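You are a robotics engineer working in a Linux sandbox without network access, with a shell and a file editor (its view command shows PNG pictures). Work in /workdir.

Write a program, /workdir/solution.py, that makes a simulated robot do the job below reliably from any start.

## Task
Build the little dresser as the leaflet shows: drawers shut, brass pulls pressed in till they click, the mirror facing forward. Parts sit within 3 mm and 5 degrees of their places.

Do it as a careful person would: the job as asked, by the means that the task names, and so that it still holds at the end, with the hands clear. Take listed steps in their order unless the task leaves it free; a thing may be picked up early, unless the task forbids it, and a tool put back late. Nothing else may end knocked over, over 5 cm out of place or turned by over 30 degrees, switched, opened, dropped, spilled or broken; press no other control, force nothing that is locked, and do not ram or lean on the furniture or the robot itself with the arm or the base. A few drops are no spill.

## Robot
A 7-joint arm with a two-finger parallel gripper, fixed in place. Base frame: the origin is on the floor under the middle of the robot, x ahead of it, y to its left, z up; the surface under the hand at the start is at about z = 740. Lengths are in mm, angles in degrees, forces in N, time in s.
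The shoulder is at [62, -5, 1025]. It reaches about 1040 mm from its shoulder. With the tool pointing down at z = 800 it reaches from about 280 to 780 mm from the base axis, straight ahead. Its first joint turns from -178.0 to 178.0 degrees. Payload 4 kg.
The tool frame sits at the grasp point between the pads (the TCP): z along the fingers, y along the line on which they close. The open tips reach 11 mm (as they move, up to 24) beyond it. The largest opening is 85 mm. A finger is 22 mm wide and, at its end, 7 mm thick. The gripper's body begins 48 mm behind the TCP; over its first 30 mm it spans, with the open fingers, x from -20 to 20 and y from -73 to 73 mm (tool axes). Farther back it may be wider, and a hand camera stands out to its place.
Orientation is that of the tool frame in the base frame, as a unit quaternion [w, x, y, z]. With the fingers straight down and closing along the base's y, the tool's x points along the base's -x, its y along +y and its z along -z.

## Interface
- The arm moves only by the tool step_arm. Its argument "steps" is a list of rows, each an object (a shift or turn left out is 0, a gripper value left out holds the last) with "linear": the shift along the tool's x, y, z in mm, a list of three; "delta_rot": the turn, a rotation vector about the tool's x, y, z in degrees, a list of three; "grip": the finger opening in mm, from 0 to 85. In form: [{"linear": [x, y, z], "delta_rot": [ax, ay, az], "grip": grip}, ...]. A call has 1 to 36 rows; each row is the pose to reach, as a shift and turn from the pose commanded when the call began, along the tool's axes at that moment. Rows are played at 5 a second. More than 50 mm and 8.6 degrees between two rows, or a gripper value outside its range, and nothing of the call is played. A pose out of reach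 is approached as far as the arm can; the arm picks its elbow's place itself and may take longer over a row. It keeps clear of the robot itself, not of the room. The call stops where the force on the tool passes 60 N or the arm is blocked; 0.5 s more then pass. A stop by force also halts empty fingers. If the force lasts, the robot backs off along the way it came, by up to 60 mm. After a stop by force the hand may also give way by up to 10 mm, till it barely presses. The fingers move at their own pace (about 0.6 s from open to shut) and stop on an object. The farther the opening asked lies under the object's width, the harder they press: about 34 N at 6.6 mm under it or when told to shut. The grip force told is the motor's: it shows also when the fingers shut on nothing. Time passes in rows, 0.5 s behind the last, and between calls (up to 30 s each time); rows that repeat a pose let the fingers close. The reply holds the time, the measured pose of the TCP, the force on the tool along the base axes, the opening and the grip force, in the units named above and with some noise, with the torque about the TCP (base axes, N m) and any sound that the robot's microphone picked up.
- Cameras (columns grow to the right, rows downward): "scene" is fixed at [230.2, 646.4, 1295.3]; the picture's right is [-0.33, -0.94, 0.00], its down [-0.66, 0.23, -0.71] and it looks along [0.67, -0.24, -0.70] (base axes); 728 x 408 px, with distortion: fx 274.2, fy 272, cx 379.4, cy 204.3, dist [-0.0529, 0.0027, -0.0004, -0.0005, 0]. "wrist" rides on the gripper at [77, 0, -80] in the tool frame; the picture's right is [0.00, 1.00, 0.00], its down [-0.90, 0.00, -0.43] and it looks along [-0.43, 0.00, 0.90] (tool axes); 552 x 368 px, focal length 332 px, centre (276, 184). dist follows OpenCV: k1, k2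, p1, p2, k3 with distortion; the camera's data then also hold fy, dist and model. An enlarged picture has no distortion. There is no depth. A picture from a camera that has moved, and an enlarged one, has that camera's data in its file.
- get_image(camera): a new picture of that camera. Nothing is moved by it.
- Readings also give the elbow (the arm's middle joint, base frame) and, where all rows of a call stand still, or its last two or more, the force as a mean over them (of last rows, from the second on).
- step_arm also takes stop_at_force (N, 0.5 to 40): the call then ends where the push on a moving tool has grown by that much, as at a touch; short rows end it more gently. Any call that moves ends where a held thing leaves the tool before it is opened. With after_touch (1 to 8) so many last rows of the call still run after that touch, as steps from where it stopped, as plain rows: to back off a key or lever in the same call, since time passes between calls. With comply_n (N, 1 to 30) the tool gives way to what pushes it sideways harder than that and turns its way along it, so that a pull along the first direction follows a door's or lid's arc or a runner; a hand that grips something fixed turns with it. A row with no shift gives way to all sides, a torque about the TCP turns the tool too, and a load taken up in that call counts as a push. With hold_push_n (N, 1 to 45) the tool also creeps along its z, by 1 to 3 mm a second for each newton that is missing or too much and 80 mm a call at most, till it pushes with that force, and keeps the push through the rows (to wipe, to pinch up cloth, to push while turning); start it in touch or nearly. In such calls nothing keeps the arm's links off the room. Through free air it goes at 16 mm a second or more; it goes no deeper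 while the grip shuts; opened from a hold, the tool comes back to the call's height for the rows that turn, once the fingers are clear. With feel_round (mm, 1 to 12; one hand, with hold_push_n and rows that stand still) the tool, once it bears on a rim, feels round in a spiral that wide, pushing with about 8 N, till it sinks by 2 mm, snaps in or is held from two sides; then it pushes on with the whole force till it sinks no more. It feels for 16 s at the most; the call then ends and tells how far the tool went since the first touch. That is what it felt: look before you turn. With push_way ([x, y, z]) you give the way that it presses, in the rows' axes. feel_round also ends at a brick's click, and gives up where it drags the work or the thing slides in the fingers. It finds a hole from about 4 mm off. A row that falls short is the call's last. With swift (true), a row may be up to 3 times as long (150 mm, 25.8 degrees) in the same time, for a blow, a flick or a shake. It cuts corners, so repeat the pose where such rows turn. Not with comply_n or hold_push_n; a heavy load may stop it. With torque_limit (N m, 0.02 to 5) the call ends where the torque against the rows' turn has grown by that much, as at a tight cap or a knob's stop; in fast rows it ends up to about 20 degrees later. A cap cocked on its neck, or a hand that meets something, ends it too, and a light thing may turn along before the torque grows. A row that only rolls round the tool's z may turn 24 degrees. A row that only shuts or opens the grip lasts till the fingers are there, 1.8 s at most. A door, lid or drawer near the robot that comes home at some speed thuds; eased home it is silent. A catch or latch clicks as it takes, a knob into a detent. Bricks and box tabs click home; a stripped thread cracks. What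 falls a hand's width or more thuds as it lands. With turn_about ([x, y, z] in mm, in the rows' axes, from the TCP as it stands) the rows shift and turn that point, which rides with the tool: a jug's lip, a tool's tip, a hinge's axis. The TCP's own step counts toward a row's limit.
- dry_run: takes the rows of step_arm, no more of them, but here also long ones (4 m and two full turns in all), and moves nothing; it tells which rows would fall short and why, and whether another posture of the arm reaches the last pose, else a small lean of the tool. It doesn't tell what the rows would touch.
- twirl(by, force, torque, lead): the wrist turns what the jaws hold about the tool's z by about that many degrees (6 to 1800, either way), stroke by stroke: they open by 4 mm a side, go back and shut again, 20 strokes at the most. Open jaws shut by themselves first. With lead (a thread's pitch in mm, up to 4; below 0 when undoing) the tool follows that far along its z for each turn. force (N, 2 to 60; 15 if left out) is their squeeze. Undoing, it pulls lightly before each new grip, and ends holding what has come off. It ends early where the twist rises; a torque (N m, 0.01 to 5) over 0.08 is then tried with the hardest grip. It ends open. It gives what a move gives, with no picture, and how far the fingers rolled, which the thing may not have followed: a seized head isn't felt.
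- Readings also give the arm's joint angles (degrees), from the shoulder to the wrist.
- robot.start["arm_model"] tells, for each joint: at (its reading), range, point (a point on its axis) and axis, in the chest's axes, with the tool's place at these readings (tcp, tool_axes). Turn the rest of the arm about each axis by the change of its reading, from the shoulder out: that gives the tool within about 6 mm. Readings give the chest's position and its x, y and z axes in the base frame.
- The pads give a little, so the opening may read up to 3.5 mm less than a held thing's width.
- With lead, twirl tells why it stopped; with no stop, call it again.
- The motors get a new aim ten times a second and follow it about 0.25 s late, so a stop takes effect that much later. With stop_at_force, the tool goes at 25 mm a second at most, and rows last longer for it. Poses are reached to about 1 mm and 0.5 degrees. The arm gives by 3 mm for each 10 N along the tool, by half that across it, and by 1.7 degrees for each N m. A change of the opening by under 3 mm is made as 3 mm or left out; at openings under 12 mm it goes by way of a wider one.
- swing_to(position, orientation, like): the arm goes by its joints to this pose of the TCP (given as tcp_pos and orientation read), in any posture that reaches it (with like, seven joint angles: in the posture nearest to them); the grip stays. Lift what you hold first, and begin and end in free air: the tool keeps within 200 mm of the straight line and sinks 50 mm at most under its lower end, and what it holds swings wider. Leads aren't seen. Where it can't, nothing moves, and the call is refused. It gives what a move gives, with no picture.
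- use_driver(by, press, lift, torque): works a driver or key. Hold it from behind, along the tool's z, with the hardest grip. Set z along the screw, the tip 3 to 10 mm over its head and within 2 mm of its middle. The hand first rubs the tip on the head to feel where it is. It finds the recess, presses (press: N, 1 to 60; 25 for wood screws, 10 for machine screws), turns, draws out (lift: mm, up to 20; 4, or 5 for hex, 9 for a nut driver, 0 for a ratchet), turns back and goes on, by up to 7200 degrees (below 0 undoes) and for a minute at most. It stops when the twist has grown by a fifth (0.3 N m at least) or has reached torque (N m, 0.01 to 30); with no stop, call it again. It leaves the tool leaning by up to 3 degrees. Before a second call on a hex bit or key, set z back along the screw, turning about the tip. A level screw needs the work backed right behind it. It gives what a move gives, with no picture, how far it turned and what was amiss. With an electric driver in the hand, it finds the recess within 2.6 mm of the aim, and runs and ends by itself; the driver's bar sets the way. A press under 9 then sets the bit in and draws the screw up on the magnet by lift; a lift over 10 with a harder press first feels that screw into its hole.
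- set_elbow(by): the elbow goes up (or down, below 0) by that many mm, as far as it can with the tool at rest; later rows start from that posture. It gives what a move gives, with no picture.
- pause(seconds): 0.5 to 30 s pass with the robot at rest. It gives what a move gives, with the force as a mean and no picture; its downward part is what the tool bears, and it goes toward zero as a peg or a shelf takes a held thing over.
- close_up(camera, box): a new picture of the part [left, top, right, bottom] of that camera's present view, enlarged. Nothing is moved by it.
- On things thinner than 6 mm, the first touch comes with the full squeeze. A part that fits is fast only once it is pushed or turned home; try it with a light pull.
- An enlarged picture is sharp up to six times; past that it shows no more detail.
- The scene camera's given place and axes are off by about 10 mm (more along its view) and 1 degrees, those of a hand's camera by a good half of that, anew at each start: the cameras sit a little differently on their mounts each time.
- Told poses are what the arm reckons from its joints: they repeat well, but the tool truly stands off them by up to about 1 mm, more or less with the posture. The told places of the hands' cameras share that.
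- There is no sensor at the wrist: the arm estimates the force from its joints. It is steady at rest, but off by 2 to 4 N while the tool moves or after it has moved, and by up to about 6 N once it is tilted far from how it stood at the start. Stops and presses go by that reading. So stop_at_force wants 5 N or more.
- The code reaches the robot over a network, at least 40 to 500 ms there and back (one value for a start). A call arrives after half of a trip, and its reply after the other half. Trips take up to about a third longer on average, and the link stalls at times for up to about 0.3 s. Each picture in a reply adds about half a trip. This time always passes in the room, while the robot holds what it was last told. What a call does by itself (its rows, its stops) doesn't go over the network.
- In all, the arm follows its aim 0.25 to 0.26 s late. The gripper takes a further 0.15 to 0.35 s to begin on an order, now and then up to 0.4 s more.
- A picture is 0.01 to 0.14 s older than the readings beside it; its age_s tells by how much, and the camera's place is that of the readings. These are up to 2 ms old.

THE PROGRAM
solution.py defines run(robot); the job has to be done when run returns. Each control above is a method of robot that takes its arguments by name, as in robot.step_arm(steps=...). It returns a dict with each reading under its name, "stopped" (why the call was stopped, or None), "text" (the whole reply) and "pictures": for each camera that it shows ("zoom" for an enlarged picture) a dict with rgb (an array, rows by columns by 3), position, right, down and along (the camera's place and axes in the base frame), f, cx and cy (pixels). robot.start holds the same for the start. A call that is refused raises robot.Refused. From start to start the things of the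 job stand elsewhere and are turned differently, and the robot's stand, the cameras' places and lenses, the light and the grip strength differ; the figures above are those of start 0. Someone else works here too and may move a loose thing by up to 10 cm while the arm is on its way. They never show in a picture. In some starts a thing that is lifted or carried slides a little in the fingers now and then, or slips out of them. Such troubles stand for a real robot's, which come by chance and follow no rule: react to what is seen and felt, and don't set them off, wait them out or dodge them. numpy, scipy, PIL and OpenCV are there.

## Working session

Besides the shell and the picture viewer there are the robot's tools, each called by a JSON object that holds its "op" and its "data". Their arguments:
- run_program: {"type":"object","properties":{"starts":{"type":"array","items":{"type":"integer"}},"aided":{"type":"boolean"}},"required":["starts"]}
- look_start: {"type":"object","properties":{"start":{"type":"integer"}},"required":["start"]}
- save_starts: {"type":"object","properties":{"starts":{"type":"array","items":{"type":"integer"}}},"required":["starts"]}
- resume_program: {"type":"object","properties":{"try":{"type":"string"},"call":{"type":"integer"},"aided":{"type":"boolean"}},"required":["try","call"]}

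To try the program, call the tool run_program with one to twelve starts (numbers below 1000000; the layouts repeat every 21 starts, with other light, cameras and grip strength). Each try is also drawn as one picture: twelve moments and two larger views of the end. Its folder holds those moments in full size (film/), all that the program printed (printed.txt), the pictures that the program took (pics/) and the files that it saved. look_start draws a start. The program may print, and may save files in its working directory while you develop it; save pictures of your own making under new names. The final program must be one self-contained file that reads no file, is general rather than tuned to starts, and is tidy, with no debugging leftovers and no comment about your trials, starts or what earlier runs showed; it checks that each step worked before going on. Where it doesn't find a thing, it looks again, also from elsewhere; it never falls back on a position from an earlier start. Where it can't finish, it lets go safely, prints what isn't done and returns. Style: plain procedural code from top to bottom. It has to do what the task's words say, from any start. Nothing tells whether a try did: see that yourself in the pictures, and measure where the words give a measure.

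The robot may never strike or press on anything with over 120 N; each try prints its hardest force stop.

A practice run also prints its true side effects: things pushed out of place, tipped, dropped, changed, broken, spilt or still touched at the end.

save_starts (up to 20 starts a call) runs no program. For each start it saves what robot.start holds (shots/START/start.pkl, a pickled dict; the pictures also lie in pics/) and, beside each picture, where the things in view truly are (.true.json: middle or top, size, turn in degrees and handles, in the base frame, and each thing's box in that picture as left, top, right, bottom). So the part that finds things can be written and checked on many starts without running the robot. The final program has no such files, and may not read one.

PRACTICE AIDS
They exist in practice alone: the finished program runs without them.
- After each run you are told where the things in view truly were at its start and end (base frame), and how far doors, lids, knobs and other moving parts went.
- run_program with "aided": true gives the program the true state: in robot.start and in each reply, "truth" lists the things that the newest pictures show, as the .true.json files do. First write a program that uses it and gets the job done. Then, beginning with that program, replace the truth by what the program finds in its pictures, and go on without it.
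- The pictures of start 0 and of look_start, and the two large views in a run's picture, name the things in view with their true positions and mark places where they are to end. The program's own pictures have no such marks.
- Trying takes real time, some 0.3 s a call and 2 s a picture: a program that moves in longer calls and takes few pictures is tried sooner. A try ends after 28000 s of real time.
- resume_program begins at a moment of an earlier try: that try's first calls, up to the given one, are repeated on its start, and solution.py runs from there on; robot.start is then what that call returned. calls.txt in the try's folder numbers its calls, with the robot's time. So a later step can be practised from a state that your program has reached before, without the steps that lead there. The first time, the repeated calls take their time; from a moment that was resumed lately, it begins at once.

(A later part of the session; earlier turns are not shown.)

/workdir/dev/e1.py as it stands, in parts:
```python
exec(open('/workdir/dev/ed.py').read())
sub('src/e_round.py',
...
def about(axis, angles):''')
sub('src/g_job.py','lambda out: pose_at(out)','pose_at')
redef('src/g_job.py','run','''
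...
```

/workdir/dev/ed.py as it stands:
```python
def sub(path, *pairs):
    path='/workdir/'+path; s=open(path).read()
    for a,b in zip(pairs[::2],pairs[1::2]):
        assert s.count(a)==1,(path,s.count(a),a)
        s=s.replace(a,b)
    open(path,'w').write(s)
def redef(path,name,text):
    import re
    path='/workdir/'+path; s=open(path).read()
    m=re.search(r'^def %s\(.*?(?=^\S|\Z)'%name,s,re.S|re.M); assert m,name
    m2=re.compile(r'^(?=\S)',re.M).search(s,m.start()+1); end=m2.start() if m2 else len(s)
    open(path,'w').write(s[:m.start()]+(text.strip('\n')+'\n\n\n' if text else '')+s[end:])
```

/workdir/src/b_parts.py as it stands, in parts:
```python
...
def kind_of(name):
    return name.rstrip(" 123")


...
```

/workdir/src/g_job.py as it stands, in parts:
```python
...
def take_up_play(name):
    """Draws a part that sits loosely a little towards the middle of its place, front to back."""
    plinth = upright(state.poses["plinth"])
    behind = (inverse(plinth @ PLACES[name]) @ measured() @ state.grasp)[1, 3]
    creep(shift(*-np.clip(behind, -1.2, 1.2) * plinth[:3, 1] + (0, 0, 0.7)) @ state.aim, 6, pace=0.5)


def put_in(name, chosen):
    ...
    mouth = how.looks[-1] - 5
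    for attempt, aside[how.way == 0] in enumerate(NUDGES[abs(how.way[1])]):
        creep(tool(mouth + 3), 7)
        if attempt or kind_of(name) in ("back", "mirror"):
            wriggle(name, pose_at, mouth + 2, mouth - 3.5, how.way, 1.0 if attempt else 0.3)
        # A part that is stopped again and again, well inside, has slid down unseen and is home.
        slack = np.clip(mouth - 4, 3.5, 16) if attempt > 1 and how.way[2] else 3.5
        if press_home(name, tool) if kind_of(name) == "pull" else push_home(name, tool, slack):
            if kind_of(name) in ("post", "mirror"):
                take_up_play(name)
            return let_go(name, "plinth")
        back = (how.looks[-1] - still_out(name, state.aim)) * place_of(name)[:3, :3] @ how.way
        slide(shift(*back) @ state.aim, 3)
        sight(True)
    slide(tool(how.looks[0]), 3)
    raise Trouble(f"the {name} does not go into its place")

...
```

View /workdir/dev/g1.png

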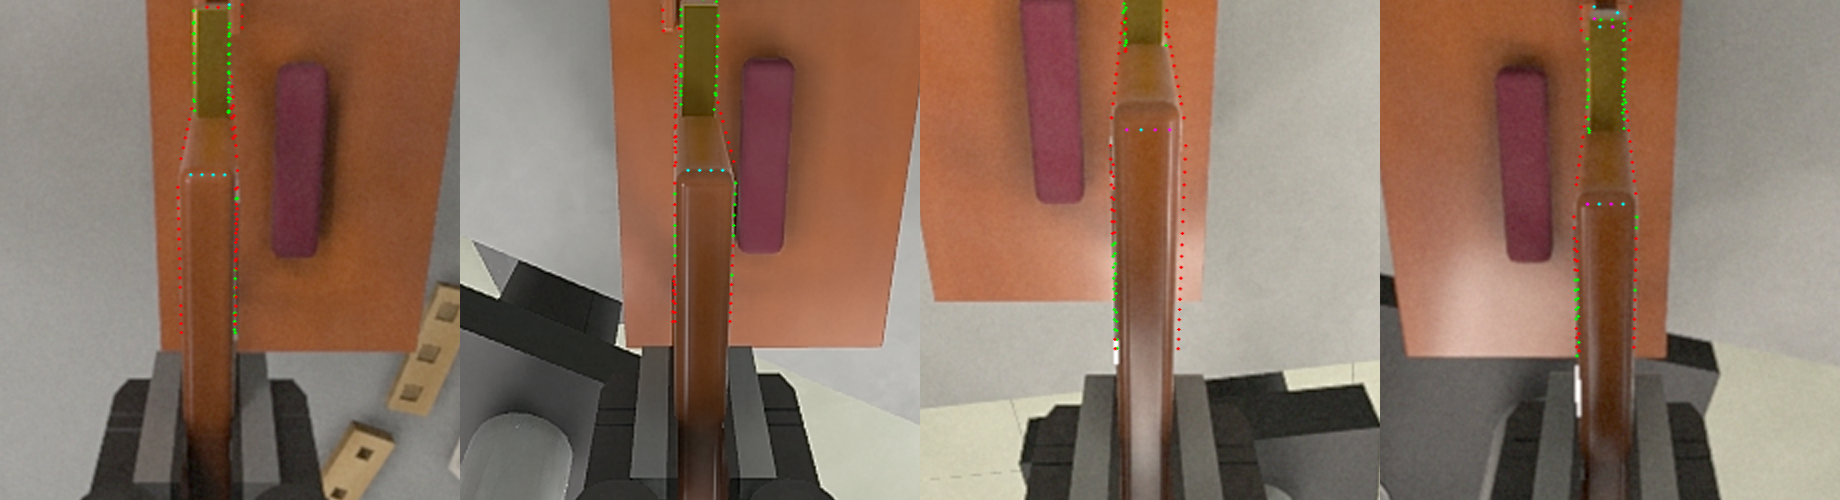

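```bash
cd /workdir; cat > dev/e_.py <<'E'
exec(open('/workdir/dev/ed.py').read())
sub('src/g_job.py','''if kind_of(name) in ("post", "mirror"):''','''if name in ("top", "mirror"):''','np.clip(behind, -1.2, 1.2)','np.clip(behind + 0.4, -1.8, 1.8)',
'"""Draws a part that sits loosely a little towards the middle of its place, front to back."""','"""Draws a seated part forward within its play, since pushing the drawers in sets all back."""')
E
python3 dev/e_.py; grep -l "Stopped\|FAILED" runs/024_start*/trace.txt | tr '\n' ' '; for s in 105 108 114 115 116; do grep -E "^##" runs/024_start$s/trace.txt | head -3 | cut -c1-100; done
cat > dev/x3.py <<'E'
DROPS = {120: {"mirror": [(1, 60)]}, 121: {"left side": [(0, 70)], "post 2": [(1, 60)]},
         122: {"drawer 3": [(1, 60)], "mirror": [(0, 50)]}, 123: {"top": [(1, 60)], "pull 1": [(4, 40)]}, 124: {"back": [(0, 60)]}}
MOVES = {122: {"back": "plinth"}}
E
python3 dev/mk.py ids=120,121,122,123,124 prep=105,108,114,115,116 extra=dev/x3.py; export OMP_NUM_THREADS=1; (python3 dev/t_drop.py mirror,back "range(20)" v > dev/o1.txt 2>&1 &)
```

```text
runs/024_start105/trace.txt runs/024_start108/trace.txt runs/024_start114/trace.txt runs/024_start115/trace.txt runs/024_start116/trace.txt ## At the pull 3: the pull 3 does not show in its place.
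## At the pull 3: the pull 3 is not to be found.
## At the pull 3: the pull 3 is not to be found.
## At the pull 2: the pull 2 has slid in the fingers.
## At the pull 2: the pull 2 has slid in the fingers.
## At the pull 2: the pull 2 has slid in the fingers.
## At the drawer 3: the drawer 3 slipped out of the fingers.
## At the top: the top slipped out of the fingers.
## At the pull 2: the pull 2 slipped out of the fingers.
## At the pull 3: the pull 3 slipped out of the fingers.
## At the pull 3: there is no way to take the pull 3.
## At the pull 3: there is no way to take the pull 3.
## At the pull 1: the fingers missed the pull 1.
## At the pull 1: the fingers missed the pull 1.
## At the pull 1: the fingers missed the pull 1.
2492 lines
```

{"op": "run_program", "data": {"starts": [120,121,122,114,123,124,115,116], "aided": true}}

```text
start 120: the program ran to its end; ended at 2270 s after 1078 calls; force stops 0; side effects: none; picture: runs/027_start120/film.png
truly, at the start (base frame, mm): dresser plinth middle [267.0, 384.0, 751.0], turned 156.0 degrees; left dresser side middle [211.0, 661.0, 821.0], turned -49.0 degrees; right dresser side middle [248.0, 618.0, 821.0], turned -49.0 degrees; back panel middle [163.0, 714.0, 810.0], turned 41.0 degrees; little drawer middle [400.0, 158.0, 760.0], turned -53.0 degrees; little drawer middle [509.0, 264.0, 760.0], turned -50.0 degrees; little drawer middle [629.0, 96.0, 760.0], turned -125.0 degrees; dresser top middle [21.0, 549.0, 758.0], turned -59.0 degrees; mirror post middle [643.0, 288.0, 793.0], turned -42.0 degrees; mirror post middle [680.0, 255.0, 793.0], turned -42.0 degrees; framed mirror middle [124.0, 760.0, 796.0], turned 41.0 degrees; brass pull middle [534.0, 418.0, 755.0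], turned -51.0 degrees; brass pull middle [559.0, 387.0, 755.0], turned -51.0 degrees; brass pull middle [584.0, 356.0, 755.0], turned -51.0 degrees; panel rack middle [186.0, 687.0, 750.0], turned -49.0 degrees
truly, at the end (base frame, mm): dresser plinth middle [267.0, 384.0, 751.0], turned 156.0 degrees; right dresser side middle [186.0, 415.0, 822.0], turned 156.0 degrees; little drawer middle [272.0, 391.0, 866.0], turned 156.0 degrees; little drawer middle [271.0, 392.0, 782.0], turned 156.0 degrees; little drawer middle [271.0, 392.0, 824.0], turned 156.0 degrees; dresser top middle [267.0, 383.0, 908.0], turned 156.0 degrees; mirror post middle [316.0, 321.0, 947.0], turned 156.0 degrees; mirror post middle [188.0, 377.0, 947.0], turned 156.0 degrees; framed mirror middle [78.0, 818.0, 801.0], turned 129.0 degrees; brass pull middle [295.0, 446.0, 783.0], turned 156.0 degrees; brass pull middle [295.0, 446.0, 825.0], turned 156.0 degrees; brass pull middle [295.0, 446.0, 867.0], turned 156.0 degrees; post holder middle [662.0, 271.0, 748.0], turned -42.0 degrees
At the mirror: the mirror slipped out of the fingers.
At the mirror: the mirror is not to be found.
At the mirror: the mirror is not to be found.
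At the mirror: the mirror is not to be found.
Stopped, since the mirror could not be put in. Not put in: mirror.
calls 1074 real 3013 s

start 121: the program ran to its end; ended at 786 s after 309 calls; force stops 0; side effects: none; picture: runs/027_start121/film.png
truly, at the start (base frame, mm): dresser plinth middle [530.0, -23.0, 751.0], turned -115.0 degrees; left dresser side middle [568.0, 256.0, 821.0], turned -85.0 degrees; right dresser side middle [573.0, 199.0, 821.0], turned -85.0 degrees; back panel middle [559.0, 327.0, 810.0], turned 5.0 degrees; little drawer middle [292.0, -179.0, 760.0], turned -95.0 degrees; little drawer middle [442.0, -267.0, 760.0], turned -91.0 degrees; little drawer middle [343.0, -490.0, 760.0], turned 154.0 degrees; dresser top middle [355.0, 307.0, 758.0], turned -87.0 degrees; mirror post middle [626.0, -362.0, 793.0], turned -113.0 degrees; mirror post middle [607.0, -408.0, 793.0], turned -113.0 degrees; framed mirror middle [554.0, 387.0, 796.0], turned 5.0 degrees; brass pull middle [586.0, -217.0, 755.0], turned -98.0 degrees; brass pull middle [581.0, -256.0, 755.0], turned -98.0 degrees; brass pull middle [576.0, -296.0, 755.0], turned -98.0 degrees; dresser leaflet middle [766.0, -81.0, 873.0], turned -87.0 degrees; knob holder middle [581.0, -256.0, 746.0], turned -98.0 degrees
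truly, at the end (base frame, mm): dresser plinth middle [530.0, -23.0, 751.0], turned -115.0 degrees; left dresser side middle [571.0, 220.0, 768.0], turned -60.0 degrees; right dresser side middle [497.0, -103.0, 822.0], turned -115.0 degrees; back panel middle [553.0, 345.0, 810.0], turned 4.0 degrees; little drawer middle [292.0, -179.0, 760.0], turned -95.0 degrees; little drawer middle [442.0, -267.0, 760.0], turned -91.0 degrees; little drawer middle [343.0, -490.0, 760.0], turned 154.0 degrees; dresser top middle [342.0, 317.0, 758.0], turned -90.0 degrees; mirror post middle [626.0, -362.0, 793.0], turned -113.0 degrees; mirror post middle [607.0, -408.0, 793.0], turned -113.0 degrees; framed mirror middle [550.0, 406.0, 797.0], turned 4.0 degrees; dresser leaflet middle [766.0, -81.0, 873.0], turned -87.0 degrees; panel rack middle [556.0, 305.0, 750.0], turned -86.0 degrees
At the left side: the left side slipped out of the fingers.
At the left side: the left side slipped out of the fingers.
At the left side: the rack is not to be found.
At the left side: the rack is not to be found.
At the left side: the rack is not to be found.
Stopped, since the left side could not be put in. Not put in: left side, back, drawer 1, drawer 2, drawer 3, top, pull 1, pull 2, pull 3, post 1, post 2, mirror.
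calls 309 real 1100 s

start 122: the program ran to its end; ended at 1707 s after 722 calls; force stops 0; side effects: none; picture: runs/027_start122/film.png
truly, at the start (base frame, mm): dresser plinth middle [358.0, 475.0, 751.0], turned -21.0 degrees; left dresser side middle [195.0, 693.0, 821.0], turned -30.0 degrees; right dresser side middle [244.0, 664.0, 821.0], turned -30.0 degrees; back panel middle [132.0, 727.0, 810.0], turned 60.0 degrees; little drawer middle [331.0, 218.0, 760.0], turned -49.0 degrees; little drawer middle [512.0, 265.0, 760.0], turned -43.0 degrees; little drawer middle [598.0, 76.0, 760.0], turned -139.0 degrees; dresser top middle [45.0, 494.0, 758.0], turned -50.0 degrees; mirror post middle [635.0, 282.0, 793.0], turned -46.0 degrees; mirror post middle [670.0, 246.0, 793.0], turned -46.0 degrees; framed mirror middle [80.0, 757.0, 796.0], turned 60.0 degrees; brass pull middle [519.0, 389.0, 755.0], turned -43.0 degrees; brass pull middle [549.0, 362.0, 755.0], turned -43.0 degrees; brass pull middle [578.0, 335.0, 755.0], turned -43.0 degrees; knob holder middle [549.0, 362.0, 746.0], turned -43.0 degrees
truly, at the end (base frame, mm): dresser plinth middle [358.0, 475.0, 751.0], turned -21.0 degrees; right dresser side middle [441.0, 447.0, 822.0], turned -21.0 degrees; little drawer middle [356.0, 466.0, 782.0], turned -21.0 degrees; little drawer middle [354.0, 467.0, 824.0], turned -21.0 degrees; little drawer middle [354.0, 467.0, 866.0], turned -21.0 degrees; dresser top middle [359.0, 475.0, 908.0], turned -21.0 degrees; mirror post middle [307.0, 535.0, 947.0], turned -21.0 degrees; mirror post middle [437.0, 485.0, 947.0], turned -21.0 degrees; framed mirror middle [373.0, 510.0, 976.0], turned -21.0 degrees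; brass pull middle [335.0, 411.0, 783.0], turned -21.0 degrees; brass pull middle [333.0, 412.0, 825.0], turned -21.0 degrees; brass pull middle [333.0, 412.0, 867.0], turned -21.0 degrees; dresser leaflet middle [642.0, 512.0, 873.0], turned -46.0 degrees; knob holder middle [549.0, 362.0, 746.0], turned -43.0 degrees
At the back: the dresser is not where it was.
At the drawer 3: the drawer 3 slipped out of the fingers.
At the mirror: the mirror slipped out of the fingers.
The dresser is built.
calls 720 real 2511 s

start 114: the program ran to its end; ended at 1592 s after 622 calls; force stops 0; side effects: none; picture: runs/027_start114/film.png
truly, at the start (base frame, mm): dresser plinth middle [455.0, -28.0, 751.0], turned -74.0 degrees; left dresser side middle [556.0, 212.0, 821.0], turned -92.0 degrees; right dresser side middle [555.0, 156.0, 821.0], turned -92.0 degrees; back panel middle [556.0, 284.0, 810.0], turned -2.0 degrees; little drawer middle [326.0, -275.0, 760.0], turned -88.0 degrees; little drawer middle [494.0, -275.0, 760.0], turned -87.0 degrees; little drawer middle [454.0, -477.0, 760.0], turned -165.0 degrees; dresser top middle [332.0, 230.0, 758.0], turned -88.0 degrees; mirror post middle [675.0, -339.0, 793.0], turned -85.0 degrees; mirror post middle [680.0, -388.0, 793.0], turned -85.0 degrees; framed mirror middle [558.0, 344.0, 796.0], turned -2.0 degrees; brass pull middle [604.0, -119.0, 755.0], turned -99.0 degrees; brass pull middle [598.0, -159.0, 755.0], turned -99.0 degrees; brass pull middle [592.0, -198.0, 755.0], turned -99.0 degrees; knob holder middle [598.0, -159.0, 746.0], turned -99.0 degrees; post holder middle [677.0, -364.0, 748.0], turned -85.0 degrees
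truly, at the end (base frame, mm): dresser plinth middle [455.0, -28.0, 751.0], turned -74.0 degrees; left dresser side middle [474.0, -113.0, 822.0], turned 106.0 degrees; right dresser side middle [428.0, 54.0, 822.0], turned 106.0 degrees; back panel middle [404.0, -43.0, 825.0], turned 106.0 degrees; little drawer middle [464.0, -26.0, 866.0], turned 106.0 degrees; little drawer middle [464.0, -27.0, 782.0], turned 106.0 degrees; little drawer middle [464.0, -26.0, 824.0], turned 106.0 degrees; dresser top middle [454.0, -29.0, 908.0], turned 106.0 degrees; mirror post middle [556.0, -200.0, 746.0], turned -101.0 degrees; mirror post middle [679.0, -388.0, 793.0], turned -84.0 degrees; framed mirror middle [558.0, 344.0, 796.0], turned -2.0 degrees; brass pull middle [521.0, -11.0, 783.0], turned 106.0 degrees; brass pull middle [521.0, -10.0, 825.0], turned 106.0 degrees; brass pull middle [521.0, -10.0, 867.0], turned 106.0 degrees; panel rack middle [555.0, 248.0, 750.0], turned -92.0 degrees; dresser leaflet middle [814.0, -58.0, 873.0], turned -91.0 degrees
At the post 1: the post 1 slipped out of the fingers.
At the post 1: the post 1 slipped out of the fingers.
At the post 1: the post 1 slipped out of the fingers.
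At the post 1: the fingers missed the post 1.
At the post 1: there is no way to take the post 1.
At the post 1: there is no way to take the post 1.
At the post 1: there is no way to take the post 1.
Stopped, since the post 1 could not be put in. Not put in: post 1, post 2, mirror.
calls 622 real 2073 s

start 123: the program ran to its end; ended at 1675 s after 619 calls; force stops 0; side effects: none; picture: runs/027_start123/film.png
truly, at the start (base frame, mm): dresser plinth middle [445.0, 129.0, 751.0], turned -99.0 degrees; left dresser side middle [595.0, 412.0, 821.0], turned -74.0 degrees; right dresser side middle [611.0, 358.0, 821.0], turned -74.0 degrees; back panel middle [573.0, 480.0, 810.0], turned 16.0 degrees; little drawer middle [333.0, -119.0, 760.0], turned -86.0 degrees; little drawer middle [481.0, -112.0, 760.0], turned -94.0 degrees; little drawer middle [368.0, -320.0, 760.0], turned 178.0 degrees; dresser top middle [364.0, 452.0, 758.0], turned -88.0 degrees; mirror post middle [652.0, -242.0, 793.0], turned -58.0 degrees; mirror post middle [678.0, -284.0, 793.0], turned -58.0 degrees; framed mirror middle [556.0, 538.0, 796.0], turned 16.0 degrees; brass pull middle [623.0, -17.0, 755.0], turned -105.0 degrees; brass pull middle [612.0, -56.0, 755.0], turned -105.0 degrees; brass pull middle [602.0, -94.0, 755.0], turned -105.0 degrees; knob holder middle [612.0, -56.0, 746.0], turned -105.0 degrees
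truly, at the end (base frame, mm): dresser plinth middle [445.0, 129.0, 751.0], turned -99.0 degrees; left dresser side middle [428.0, 44.0, 822.0], turned 81.0 degrees; right dresser side middle [454.0, 215.0, 822.0], turned 81.0 degrees; back panel middle [392.0, 138.0, 825.0], turned 81.0 degrees; little drawer middle [454.0, 128.0, 866.0], turned 81.0 degrees; little drawer middle [453.0, 127.0, 824.0], turned 81.0 degrees; little drawer middle [454.0, 126.0, 782.0], turned 81.0 degrees; dresser top middle [444.0, 129.0, 908.0], turned 81.0 degrees; mirror post middle [418.0, 205.0, 947.0], turned -99.0 degrees; mirror post middle [397.0, 66.0, 947.0], turned -99.0 degrees; framed mirror middle [407.0, 135.0, 976.0], turned 81.0 degrees; brass pull middle [512.0, 117.0, 783.0], turned -99.0 degrees; brass pull middle [512.0, 118.0, 825.0], turned 81.0 degrees; brass pull middle [512.0, 119.0, 867.0], turned 81.0 degrees; dresser leaflet middle [779.0, 57.0, 873.0], turned -91.0 degrees; knob holder middle [617.0, -58.0, 746.0], turned -111.0 degrees
At the top: the top slipped out of the fingers.
At the pull 1: the pull 1 slipped out of the fingers.
The dresser is built.
calls 619 real 2389 s

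start 124: the program ran to its end; ended at 763 s after 273 calls; force stops 0; side effects: none; picture: runs/027_start124/film.png
truly, at the start (base frame, mm): dresser plinth middle [341.0, 372.0, 751.0], turned -70.0 degrees; left dresser side middle [219.0, 659.0, 821.0], turned -33.0 degrees; right dresser side middle [267.0, 628.0, 821.0], turned -33.0 degrees; back panel middle [158.0, 696.0, 810.0], turned 57.0 degrees; little drawer middle [429.0, 125.0, 760.0], turned -45.0 degrees; little drawer middle [545.0, 233.0, 760.0], turned -51.0 degrees; little drawer middle [576.0, 9.0, 760.0], turned -132.0 degrees; dresser top middle [47.0, 510.0, 758.0], turned -42.0 degrees; mirror post middle [727.0, 254.0, 793.0], turned -42.0 degrees; mirror post middle [764.0, 221.0, 793.0], turned -42.0 degrees; framed mirror middle [107.0, 729.0, 796.0], turned 57.0 degrees; brass pull middle [544.0, 391.0, 755.0], turned -46.0 degrees; brass pull middle [572.0, 362.0, 755.0], turned -46.0 degrees; brass pull middle [600.0, 334.0, 755.0], turned -46.0 degrees; panel rack middle [188.0, 677.0, 750.0], turned -33.0 degrees
truly, at the end (base frame, mm): dresser plinth middle [341.0, 372.0, 751.0], turned -70.0 degrees; left dresser side middle [366.0, 289.0, 822.0], turned 110.0 degrees; right dresser side middle [307.0, 452.0, 822.0], turned 110.0 degrees; back panel middle [212.0, 636.0, 763.0], turned 58.0 degrees; little drawer middle [429.0, 125.0, 760.0], turned -45.0 degrees; little drawer middle [545.0, 233.0, 760.0], turned -51.0 degrees; little drawer middle [576.0, 9.0, 760.0], turned -132.0 degrees; dresser top middle [47.0, 510.0, 758.0], turned -42.0 degrees; mirror post middle [727.0, 254.0, 793.0], turned -42.0 degrees; mirror post middle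 [764.0, 221.0, 793.0], turned -42.0 degrees; framed mirror middle [107.0, 729.0, 796.0], turned 57.0 degrees; brass pull middle [544.0, 391.0, 755.0], turned -46.0 degrees; brass pull middle [572.0, 362.0, 755.0], turned -46.0 degrees; brass pull middle [600.0, 334.0, 755.0], turned -46.0 degrees; panel rack middle [188.0, 677.0, 750.0], turned -33.0 degrees; dresser leaflet middle [630.0, 523.0, 873.0], turned -39.0 degrees
At the back: the back slipped out of the fingers.
At the back: there is no way to take the back.
At the back: there is no way to take the back.
At the back: there is no way to take the back.
Stopped, since the back could not be put in. Not put in: back, drawer 1, drawer 2, drawer 3, top, pull 1, pull 2, pull 3, post 1, post 2, mirror.
calls 272 real 1036 s

start 115: the program ran to its end; ended at 1453 s after 732 calls; force stops 0; side effects: none; picture: runs/027_start115/film.png
truly, at the start (base frame, mm): dresser plinth middle [283.0, 408.0, 751.0], turned 40.0 degrees; left dresser side middle [210.0, 646.0, 821.0], turned -39.0 degrees; right dresser side middle [254.0, 610.0, 821.0], turned -39.0 degrees; back panel middle [153.0, 690.0, 810.0], turned 51.0 degrees; little drawer middle [409.0, 165.0, 760.0], turned -48.0 degrees; little drawer middle [512.0, 265.0, 760.0], turned -38.0 degrees; little drawer middle [620.0, 125.0, 760.0], turned -136.0 degrees; dresser top middle [41.0, 512.0, 758.0], turned -51.0 degrees; mirror post middle [663.0, 302.0, 793.0], turned -61.0 degrees; mirror post middle [687.0, 258.0, 793.0], turned -61.0 degrees; framed mirror middle [107.0, 728.0, 796.0], turned 51.0 degrees; brass pull middle [491.0, 468.0, 755.0], turned -45.0 degrees; brass pull middle [519.0, 440.0, 755.0], turned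 -45.0 degrees; brass pull middle [547.0, 411.0, 755.0], turned -45.0 degrees; panel rack middle [181.0, 667.0, 750.0], turned -39.0 degrees
truly, at the end (base frame, mm): dresser plinth middle [283.0, 408.0, 751.0], turned 40.0 degrees; left dresser side middle [214.0, 356.0, 822.0], turned 40.0 degrees; right dresser side middle [347.0, 466.0, 822.0], turned 40.0 degrees; back panel middle [248.0, 449.0, 825.0], turned 40.0 degrees; dresser top middle [282.0, 408.0, 908.0], turned 40.0 degrees; framed mirror middle [107.0, 728.0, 796.0], turned 51.0 degrees; brass pull middle [374.0, 327.0, 748.0], turned 146.0 degrees; panel rack middle [181.0, 667.0, 750.0], turned -39.0 degrees; knob holder middle [519.0, 440.0, 746.0], turned -45.0 degrees
At the pull 1: the pull 1 slipped out of the fingers.
At the pull 1: the pull 1 is not to be found.
At the pull 1: the pull 1 is not to be found.
At the pull 1: the pull 1 is not to be found.
Stopped, since the pull 1 could not be put in. Not put in: pull 1, pull 2, pull 3, post 1, post 2, mirror.
calls 732 real 1776 s

start 116: the program ran to its end; ended at 1004 s after 434 calls; force stops 0; side effects: none; picture: runs/027_start116/film.png
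truly, at the start (base frame, mm): dresser plinth middle [408.0, 158.0, 751.0], turned 15.0 degrees; left dresser side middle [608.0, 379.0, 821.0], turned -91.0 degrees; right dresser side middle [607.0, 322.0, 821.0], turned -91.0 degrees; back panel middle [607.0, 451.0, 810.0], turned -1.0 degrees; little drawer middle [346.0, -118.0, 760.0], turned -84.0 degrees; little drawer middle [497.0, -85.0, 760.0], turned -90.0 degrees; little drawer middle [417.0, -304.0, 760.0], turned -178.0 degrees; dresser top middle [394.0, 442.0, 758.0], turned -83.0 degrees; mirror post middle [605.0, -86.0, 793.0], turned -98.0 degrees; mirror post middle [598.0, -135.0, 793.0], turned -98.0 degrees; framed mirror middle [608.0, 511.0, 796.0], turned -1.0 degrees; brass pull middle [674.0, -1.0, 755.0], turned -91.0 degrees; brass pull middle [673.0, -41.0, 755.0], turned -91.0 degrees; brass pull middle [672.0, -81.0, 755.0], turned -91.0 degrees; post holder middle [602.0, -111.0, 748.0], turned -98.0 degrees; knob holder middle [673.0, -41.0, 746.0], turned -91.0 degrees
truly, at the end (base frame, mm): dresser plinth middle [408.0, 158.0, 751.0], turned 15.0 degrees; left dresser side middle [323.0, 139.0, 822.0], turned 15.0 degrees; right dresser side middle [490.0, 184.0, 822.0], turned 15.0 degrees; back panel middle [393.0, 210.0, 825.0], turned 15.0 degrees; little drawer middle [409.0, 149.0, 866.0], turned 15.0 degrees; little drawer middle [410.0, 149.0, 782.0], turned 15.0 degrees; little drawer middle [409.0, 149.0, 824.0], turned 15.0 degrees; dresser top middle [408.0, 159.0, 908.0], turned 15.0 degrees; mirror post middle [331.0, 176.0, 947.0], turned 15.0 degrees; mirror post middle [466.0, 213.0, 947.0], turned 15.0 degrees; framed mirror middle [398.0, 194.0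, 976.0], turned 15.0 degrees; brass pull middle [425.0, 92.0, 783.0], turned 15.0 degrees; brass pull middle [425.0, 92.0, 825.0], turned 15.0 degrees; brass pull middle [425.0, 92.0, 867.0], turned 15.0 degrees; post holder middle [602.0, -111.0, 748.0], turned -98.0 degrees; knob holder middle [672.0, -41.0, 746.0], turned -90.0 degrees
The dresser is built.
calls 434 real 1488 s
```

```bash
cd /workdir; cat > dev/tr.sh <<'E'
#!/bin/bash
# tr.sh run_start from-pattern [lines]
sed -n "/$2/,\$p" runs/$1/trace.txt | grep -vE "^!#[0-9]+ [a-z_]+ (swing_to|pause)" | head -${3:-60} | cut -c1-150
E
chmod +x dev/tr.sh; dev/tr.sh 027_start115 "== pull 1" 50; echo; dev/tr.sh 027_start114 "== post 1" 110
```

```text
== pull 1 from call 186, real 697 s
-- plan #186 pull 1 -45 w22.0 tool [  7.  -3.  23.   0. 176.   0.] rest None [482. 302. 748.] tilt 0 7s
 #187 take g60 at [284.6, 407.0, 1008.4] F [-1  0 -2] w 60.5  
 v192 pull holder refine 0.96/106 -0.8 0.2 0.6 0.0 -0.1 -0.1 e 1.2 0.2 0.6 -0.1
   brass 1.00
 v192 pull 1 True e 0.8 0.2 0.6 -0.1
 #193 take g36.0 at [493.1, 466.1, 853.4] F [0 1 1] w 36.4  
 #194 take [ 0.6 -0.2 54.4] at [495.1, 462.8, 798.6] F [-1  0  1] w 36.4  
 #195 take [ 0.1 -0.  21.5] at [495.7, 462.5, 777.1] F [0 0 1] w 36.4  
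 #196 take g0 at [495.7, 462.6, 777.4] F [0 0 1] w 22.0  
 #197 take [ -2.1   0.  -29.9] at [495.9, 462.1, 807.7] F [ 0  0 -3] w 22.0  
 #202 set_down [ 2.2  0.  29.9] at [488.1, 298.7, 774.8] F [0 0 1] w 22.0  
!#203 set_down [0.6 0.  7.5] at [488.3, 298.9, 770.2] F [0 0 2] w 22.0 stopped in row 9: touch 
 #204 set_down [-0.1 -0.  -0.7] at [488.5, 298.9, 771.2] F [-1  0  0] w 22.0  
 #205 let_go g36.0 at [488.5, 298.9, 771.2] F [-1 -1  0] w 36.0  
 #206 let_go [  0.  -0. -75.] at [483.3, 298.9, 845.5] F [ 1  0 -1] w 36.0  
-- plan #206 pull 1 -18 w16 tool [   0.  -22.   20. -112.  112.   28.]  0s
 #207 take g60 at [483.1, 299.1, 845.4] F [1 1 0] w 60.1  
 v213 fit_pull 0.06 [ 0.1  0.7  0.   0.   0.  -0.4] e 1.0 0.4 0.0 -0.4
   brass 1.00
 v213 pull 1 True e 1.0 0.4 0.0 -0.4
 #214 take g26 at [481.5, 244.2, 834.1] F [-2  0 -1] w 25.9  
 #215 take [-0.7  0.3 55.1] at [481.0, 270.8, 785.4] F [-2 -1 -1] w 25.9  
 #216 take [ 0.7  0.  21.3] at [481.7, 280.1, 766.9] F [-1 -1  0] w 25.9  
 #217 take g0 at [481.8, 280.1, 767.1] F [-1  0  1] w 15.8  
 #218 take [-14.1   0.  -26.5] at [481.5, 280.1, 796.7] F [ 0  0 -3] w 15.8  
## At the pull 1: the pull 1 slipped out of the fingers.
-- recover #219 lost ['pull 1'] held None
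 #220 withdraw g30 at [392.3, 313.1, 799.7] F [-2  1  0] w 29.9  
 v231 pull holder refine 0.98/203 0.0 0.1 0.4 0.0 -0.0 0.1 e 1.2 0.3 0.4 0.0
-- locate #231 pull 1 views 3 at [375. 327. 748.] up [0. 0. 1.] share 0.73 e 1.0 0.3 0.0 1.2 1s
-- locate #236 pull 1 views 1 at [375. 327. 748.] up [0. 0. 1.] share 0.90 e 0.9 0.7 0.0 -0.7 1s
 v284 pull holder refine 0.99/198 0.0 0.1 0.3 0.0 -0.0 -0.0 e 1.2 0.4 0.3 -0.0
-- locate #284 pull 1 views 3 at [375. 327. 748.] up [0. 0. 1.] share 0.74 e 1.1 0.3 0.0 0.7 1s
-- locate #289 pull 1 views 1 at [375. 327. 748.] up [0. 0. 1.] share 0.92 e 0.7 0.7 0.0 -0.3 0s
 v306 rack refine 0.96/1257 0.1 0.3 0.6 0.0 -0.1 0.0 e 0.8 1.2 0.6 -0.4
-- locate #306 pull 1 none
 v361 pull holder refine 0.99/200 -0.1 0.1 0.4 0.0 0.0 0.0 e 1.0 0.4 0.4 0.0
-- locate #361 pull 1 views 3 at [375. 327. 748.] up [0. 0. 1.] share 0.72 e 1.0 0.1 0.0 0.2 1s
-- locate #366 pull 1 views 1 at [375. 327. 748.] up [0. 0. 1.] share 0.92 e 0.6 1.0 0.0 0.1 1s
 v383 rack refine 0.97/1298 -0.0 -0.0 0.3 0.0 -0.0 0.0 e 0.8 1.1 0.3 -0.4
-- locate #383 pull 1 none
## At the pull 1: the pull 1 is not to be found.
-- recover #383 lost ['pull 1'] held None
 #384 withdraw g30 at [311.8, 555.6, 1019.8] F [-1  1 -1] w 29.9  
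 v394 pull holder refine 0.98/203 0.2 0.0 0.3 0.0 -0.0 -0.1 e 1.2 0.5 0.3 -0.0
-- locate #394 pull 1 views 3 at [375. 327. 748.] up [0. 0. 1.] share 0.71 e 1.1 0.3 0.0 -0.3 1s
-- locate #399 pull 1 views 1 at [375. 327. 748.] up [0. 0. 1.] share 0.92 e 0.7 0.8 0.0 1.1 1s
 v447 pull holder refine 0.98/199 -0.2 0.1 0.1 0.0 -0.0 0.0 e 1.0 0.6 0.1 -0.0
-- locate #447 pull 1 views 3 at [375. 327. 748.] up [0. 0. 1.] share 0.73 e 0.8 0.3 0.0 2.8 1s

== post 1 from call 332, real 1275 s
-- plan #332 post 1 -1 w12 tool [  0.   0.  92. 125. 125.  -5.]  0s
!#333 take g60 at [561.5, 0.9, 955.7] F [-1  2 -4] w 60.1  
 v338 post holder refine 0.93/210 -0.0 -0.7 -0.5 -0.0 -0.0 0.2 e 0.4 0.0 -0.5 0.4
 v339 post 1 _stock 0.96/185 0.0 0.2 -0.1 0.3 0.0 -0.1 e 0.3 0.4 -0.6 0.3
 #340 take g26 at [667.8, -339.4, 910.1] F [1 2 0] w 26.0  
 #341 take [-0.4 -0.1 55. ] at [673.0, -338.8, 855.7] F [-1  0  1] w 26.0  
 #342 take [-0.  0. 20.] at [674.7, -338.7, 836.2] F [-1  0  2] w 26.0  
 #343 take g0 at [674.5, -339.1, 836.5] F [0 0 0] w 12.0  
 #344 take [ -2.8   0.  -31.9] at [674.1, -339.0, 868.0] F [ 0  0 -3] w 12.0  
## At the post 1: the post 1 slipped out of the fingers.
-- recover #346 lost ['post 1'] held None
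 #347 withdraw g30 at [568.3, -237.1, 1033.0] F [ 1  1 -1] w 29.9  
 v359 post holder refine 0.86/278 -0.2 -0.1 -0.1 -0.0 -0.0 -0.1 e 0.1 -0.1 -0.1 0.3
 v359 pull holder refine 0.88/247 0.4 -0.2 -0.0 -0.0 -0.0 0.1 e -0.2 -0.6 -0.0 -0.1
-- locate #359 post 1 views 3 at [ 340. -287.  772.] up [-0.06 -0.99  0.15] share 0.81 e 8.8 -22.9 17.0 -2.4 tilt 89 4s
-- locate #374 post 1 views 4 at [ 327. -277.  746.] up [0.02 1.   0.02] share 0.93 e -0.2 -0.7 -0.1 0.3 tilt 89 7s
 v380 plinth refine 0.83/555 -1.1 -0.4 0.3 0.1 -0.1 0.1 e -1.3 0.4 1.3 -0.5
-- plan #380 post 1 -22 w12 tool [  0.  21.  63. 107. 107. -35.] rest post holder [ 675. -339.  744.] tilt 0 2s
 #381 take g60 at [507.3, 90.8, 1073.2] F [1 0 0] w 60.1  
 v390 post 1 _stock 0.99/262 -0.6 -0.3 -0.6 0.1 0.1 -0.3 e -0.7 -1.2 -0.7 0.3 tilt 89
 #391 take g26 at [400.0, -275.9, 813.2] F [-1  2 -1] w 26.0  
 #392 take [ 0.   0.4 55.7] at [355.7, -275.9, 779.1] F [1 1 0] w 26.0  
 #393 take [ 0.  0. 20.] at [339.6, -276.4, 767.1] F [ 1  1 -1] w 26.0  
 #394 take g0 at [339.6, -276.5, 767.1] F [ 1  1 -2] w 12.0  
!#395 take [ 25.5   0.5 -19.3] at [339.8, -276.5, 799.4] F [-1  2 -4] w 12.0  
 v402 post 1 t_held 0.96/93 0.4 0.2 -0.1 0.3 0.0 0.0 e -0.1 -0.9 -0.9 0.2
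 v402 post holder refine 0.98/231 -0.3 0.1 -0.7 0.1 0.2 0.2 e -0.1 0.0 -0.7 0.5
 #403 set_down [18.  -0.8 25.1] at [672.3, -318.3, 822.7] F [-2  2  1] w 12.0  
!#404 set_down [11.5 -0.1 15.7] at [672.4, -318.2, 805.7] F [-1  4  3] w 12.0  
!#405 set_down [-0.4  0.  -0.6] at [672.4, -318.4, 805.6] F [-1  4  3] w 12.0  
 #406 let_go g26 at [672.1, -318.1, 804.3] F [-1  3 -1] w 26.0  
 #407 let_go [  0.  -0. -75.] at [667.8, -274.6, 864.8] F [-1  1 -3] w 26.0  
-- plan #407 post 1 -1 w12 tool [  0.   0.  92. 125. 125.  -5.]  0s
 #408 take g60 at [667.8, -274.6, 864.5] F [-1  1 -3] w 60.1  
 v412 post holder refine 0.95/178 1.1 0.0 -0.7 0.1 0.1 0.0 e 0.0 0.1 -0.7 -0.5
 v413 post 1 _stock 0.91/180 0.0 0.1 -0.0 -0.0 -0.0 -0.4 e -0.4 -0.0 -0.7 0.1
 #414 take g26 at [674.3, -332.6, 909.8] F [ 1  1 -2] w 26.0  
 #415 take [ 0.9 -0.3 54.6] at [674.2, -336.5, 855.0] F [0 1 1] w 26.0  
 #416 take [ 0. -0. 20.] at [674.8, -338.0, 835.2] F [0 1 0] w 26.0  
 #417 take g0 at [674.9, -338.0, 835.6] F [0 1 0] w 12.0  
 #418 take [ -2.8   0.  -31.9] at [674.4, -338.3, 867.6] F [ 0  0 -2] w 12.0  
## At the post 1: the post 1 slipped out of the fingers.
-- recover #421 lost ['post 1'] held None
 #422 withdraw g30 at [525.1, -192.6, 1060.7] F [0 0 0] w 29.9  
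 v432 pull holder refine 0.96/261 0.2 -0.0 0.2 -0.0 -0.0 -0.0 e -0.0 -0.6 0.2 -0.1
-- locate #432 post 1 views 3 at [ 480. -237.  747.] up [-0.    1.    0.03] share 0.89 e 0.2 -0.1 0.1 0.3 tilt 89 4s
-- locate #449 post 1 views 4 at [ 480. -237.  747.] up [0.01 1.   0.02] share 0.89 e -0.1 -0.2 -0.0 0.2 tilt 89 9s
 v458 plinth refine 0.82/561 -0.0 0.1 0.2 0.0 -0.1 -0.0 e -1.4 0.5 1.2 -0.5
-- plan #458 post 1 -21 w12 tool [  0.  21.  63. 107. 107. -35.] rest post holder [ 674. -338.  743.] tilt 0 2s
 #459 take g60 at [508.6, 89.8, 1073.2] F [-1 -1  0] w 60.1  
 v468 post 1 _stock 0.99/261 -0.3 -0.5 -0.4 0.1 0.1 -0.3 e -0.2 -0.7 -0.4 0.4 tilt 89
 #469 take g26 at [413.7, -267.7, 813.4] F [-1  1  2] w 26.0  
!#470 take [ 0.  -0.  55.3] at [453.1, -249.3, 780.0] F [-2  1  4] w 26.0  
 #471 take [ 0.  0. 20.] at [467.8, -242.6, 767.8] F [-1  1  2] w 26.0  
 #472 take g0 at [467.7, -242.7, 767.9] F [0 1 2] w 12.0  
 #473 take [ 25.5   0.2 -19.3] at [467.9, -242.1, 800.1] F [1 2 1] w 12.0  
## At the post 1: the post 1 slipped out of the fingers.
-- recover #476 lost ['post 1'] held None
 #477 withdraw g30 at [526.8, -257.9, 856.6] F [ 0 -1  0] w 29.9  
 v490 post holder refine 0.86/290 -0.7 0.2 -0.3 0.0 -0.1 0.0 e -0.7 0.3 -0.3 -0.5
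 v490 pull holder refine 0.86/233 -0.3 0.5 -0.2 0.0 0.0 -0.2 e -0.3 -0.1 -0.2 -0.4
-- locate #490 post 1 views 3 at [ 556. -201.  747.] up [1.   0.07 0.  ] share 0.90 e 1.3 -0.1 -0.6 -73.5 5s
-- locate #511 post 1 views 4 at [ 555. -200.  746.] up [-1.   -0.02 -0.  ] share 0.90 e 0.4 0.5 -0.3 -83.8 8s
 v519 plinth refine 0.84/553 0.1 -0.0 0.3 0.1 -0.1 0.0 e -1.3 0.5 1.3 -0.4
-- plan #519 post 1 -94 w12 tool [-27.   0.  80.   0.  72.   0.] rest None [ 504. -226.  746.] tilt 90 4s
 #520 take g60 at [508.6, 89.9, 1073.4] F [ 0  1 -1] w 60.1  
 v526 post 1 _stock 0.96/256 0.7 -0.1 0.5 0.0 -0.1 0.5 e 1.0 0.3 0.1 -77.8
 #527 take g20 at [554.5, -192.0, 843.8] F [1 0 2] w 20.0  
 #528 take [ 0.  -1.  55.5] at [558.7, -175.3, 790.7] F [1 1 1] w 20.0  
 #529 take [ 0.  0. 20.] at [559.2, -169.1, 771.4] F [1 2 3] w 20.0  
 #530 take g0 at [559.2, -169.1, 771.5] F [1 1 3] w 14.8  
 #531 take g20 at [559.2, -169.1, 771.5] F [1 1 3] w 20.3  
 #532 take [ -0.  -0. -75.] at [556.0, -191.7, 843.1] F [ 2  2 -2] w 20.3  
## At the post 1: the fingers missed the post 1.
-- recover #532 lost [] held None
 #533 withdraw g30 at [556.0, -191.6, 843.0] F [ 2  2 -2] w 30.4  
 v540 plinth refine 0.84/555 -0.3 -0.1 0.2 0.1 -0.0 -0.0 e -1.5 0.4 1.2 -0.5
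-- plan #540 post 1 -207 w12 tool [   0.    0.   92. -119.  119.   16.]  1s
## At the post 1: there is no way to take the post 1.
-- recover #540 lost ['post 1'] held None
 #541 withdraw g30.4 at [508.4, 89.8, 1073.5] F [ 1  0 -2] w 30.4  
 v551 pull holder refine 0.92/232 0.2 -0.1 0.2 -0.0 -0.0 0.0 e -0.1 -0.2 0.2 -0.3
-- locate #551 post 1 views 3 at [ 556. -201.  746.] up [ 0.01 -1.   -0.01] share 0.88 e 0.1 -0.2 0.6 -86.3 5s
-- locate #572 post 1 views 4 at [ 556. -200.  746.] up [ 1.    0.03 -0.  ] share 0.90 e -0.1 -0.2 -0.3 -89.9 9s
 v581 plinth refine 0.83/554 0.1 0.0 0.2 0.1 -0.0 0.0 e -1.5 0.4 1.2 -0.4
-- plan #581 post 1 -208 w12 tool [   0.    0.   92.  119. -119.   16.]  1s
## At the post 1: there is no way to take the post 1.
-- recover #581 lost ['post 1'] held None
 #582 withdraw g30.4 at [509.0, 90.3, 1073.0] F [-1  0  1] w 30.4  
 v592 pull holder refine 0.89/233 0.1 -0.1 0.3 -0.0 -0.0 -0.0 e -0.0 -0.3 0.3 -0.4
-- locate #592 post 1 views 3 at [ 556. -200.  748.] up [ 1.   -0.01  0.03] share 0.92 e 2.0 -0.4 -0.4 21.8 5s
-- locate #613 post 1 views 4 at [ 556. -200.  746.] up [-1.   -0.02 -0.  ] share 0.91 e 0.5 0.3 -0.2 85.8 9s
 v621 plinth refine 0.82/556 -0.0 0.2 -0.0 0.0 -0.0 -0.0 e -1.5 0.6 1.0 -0.5
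-- plan #621 post 1 -207 w12 tool [   0.    0.   92. -119.  119.   16.]  1s
## At the post 1: there is no way to take the post 1.
## Stopped, since the post 1 could not be put in. Not put in: post 1, post 2, mirror.
 #622 withdraw g30.4 at [508.7, 89.5, 1073.1] F [0 1 0] w 30.4  
## calls 622 real 2073 s
```

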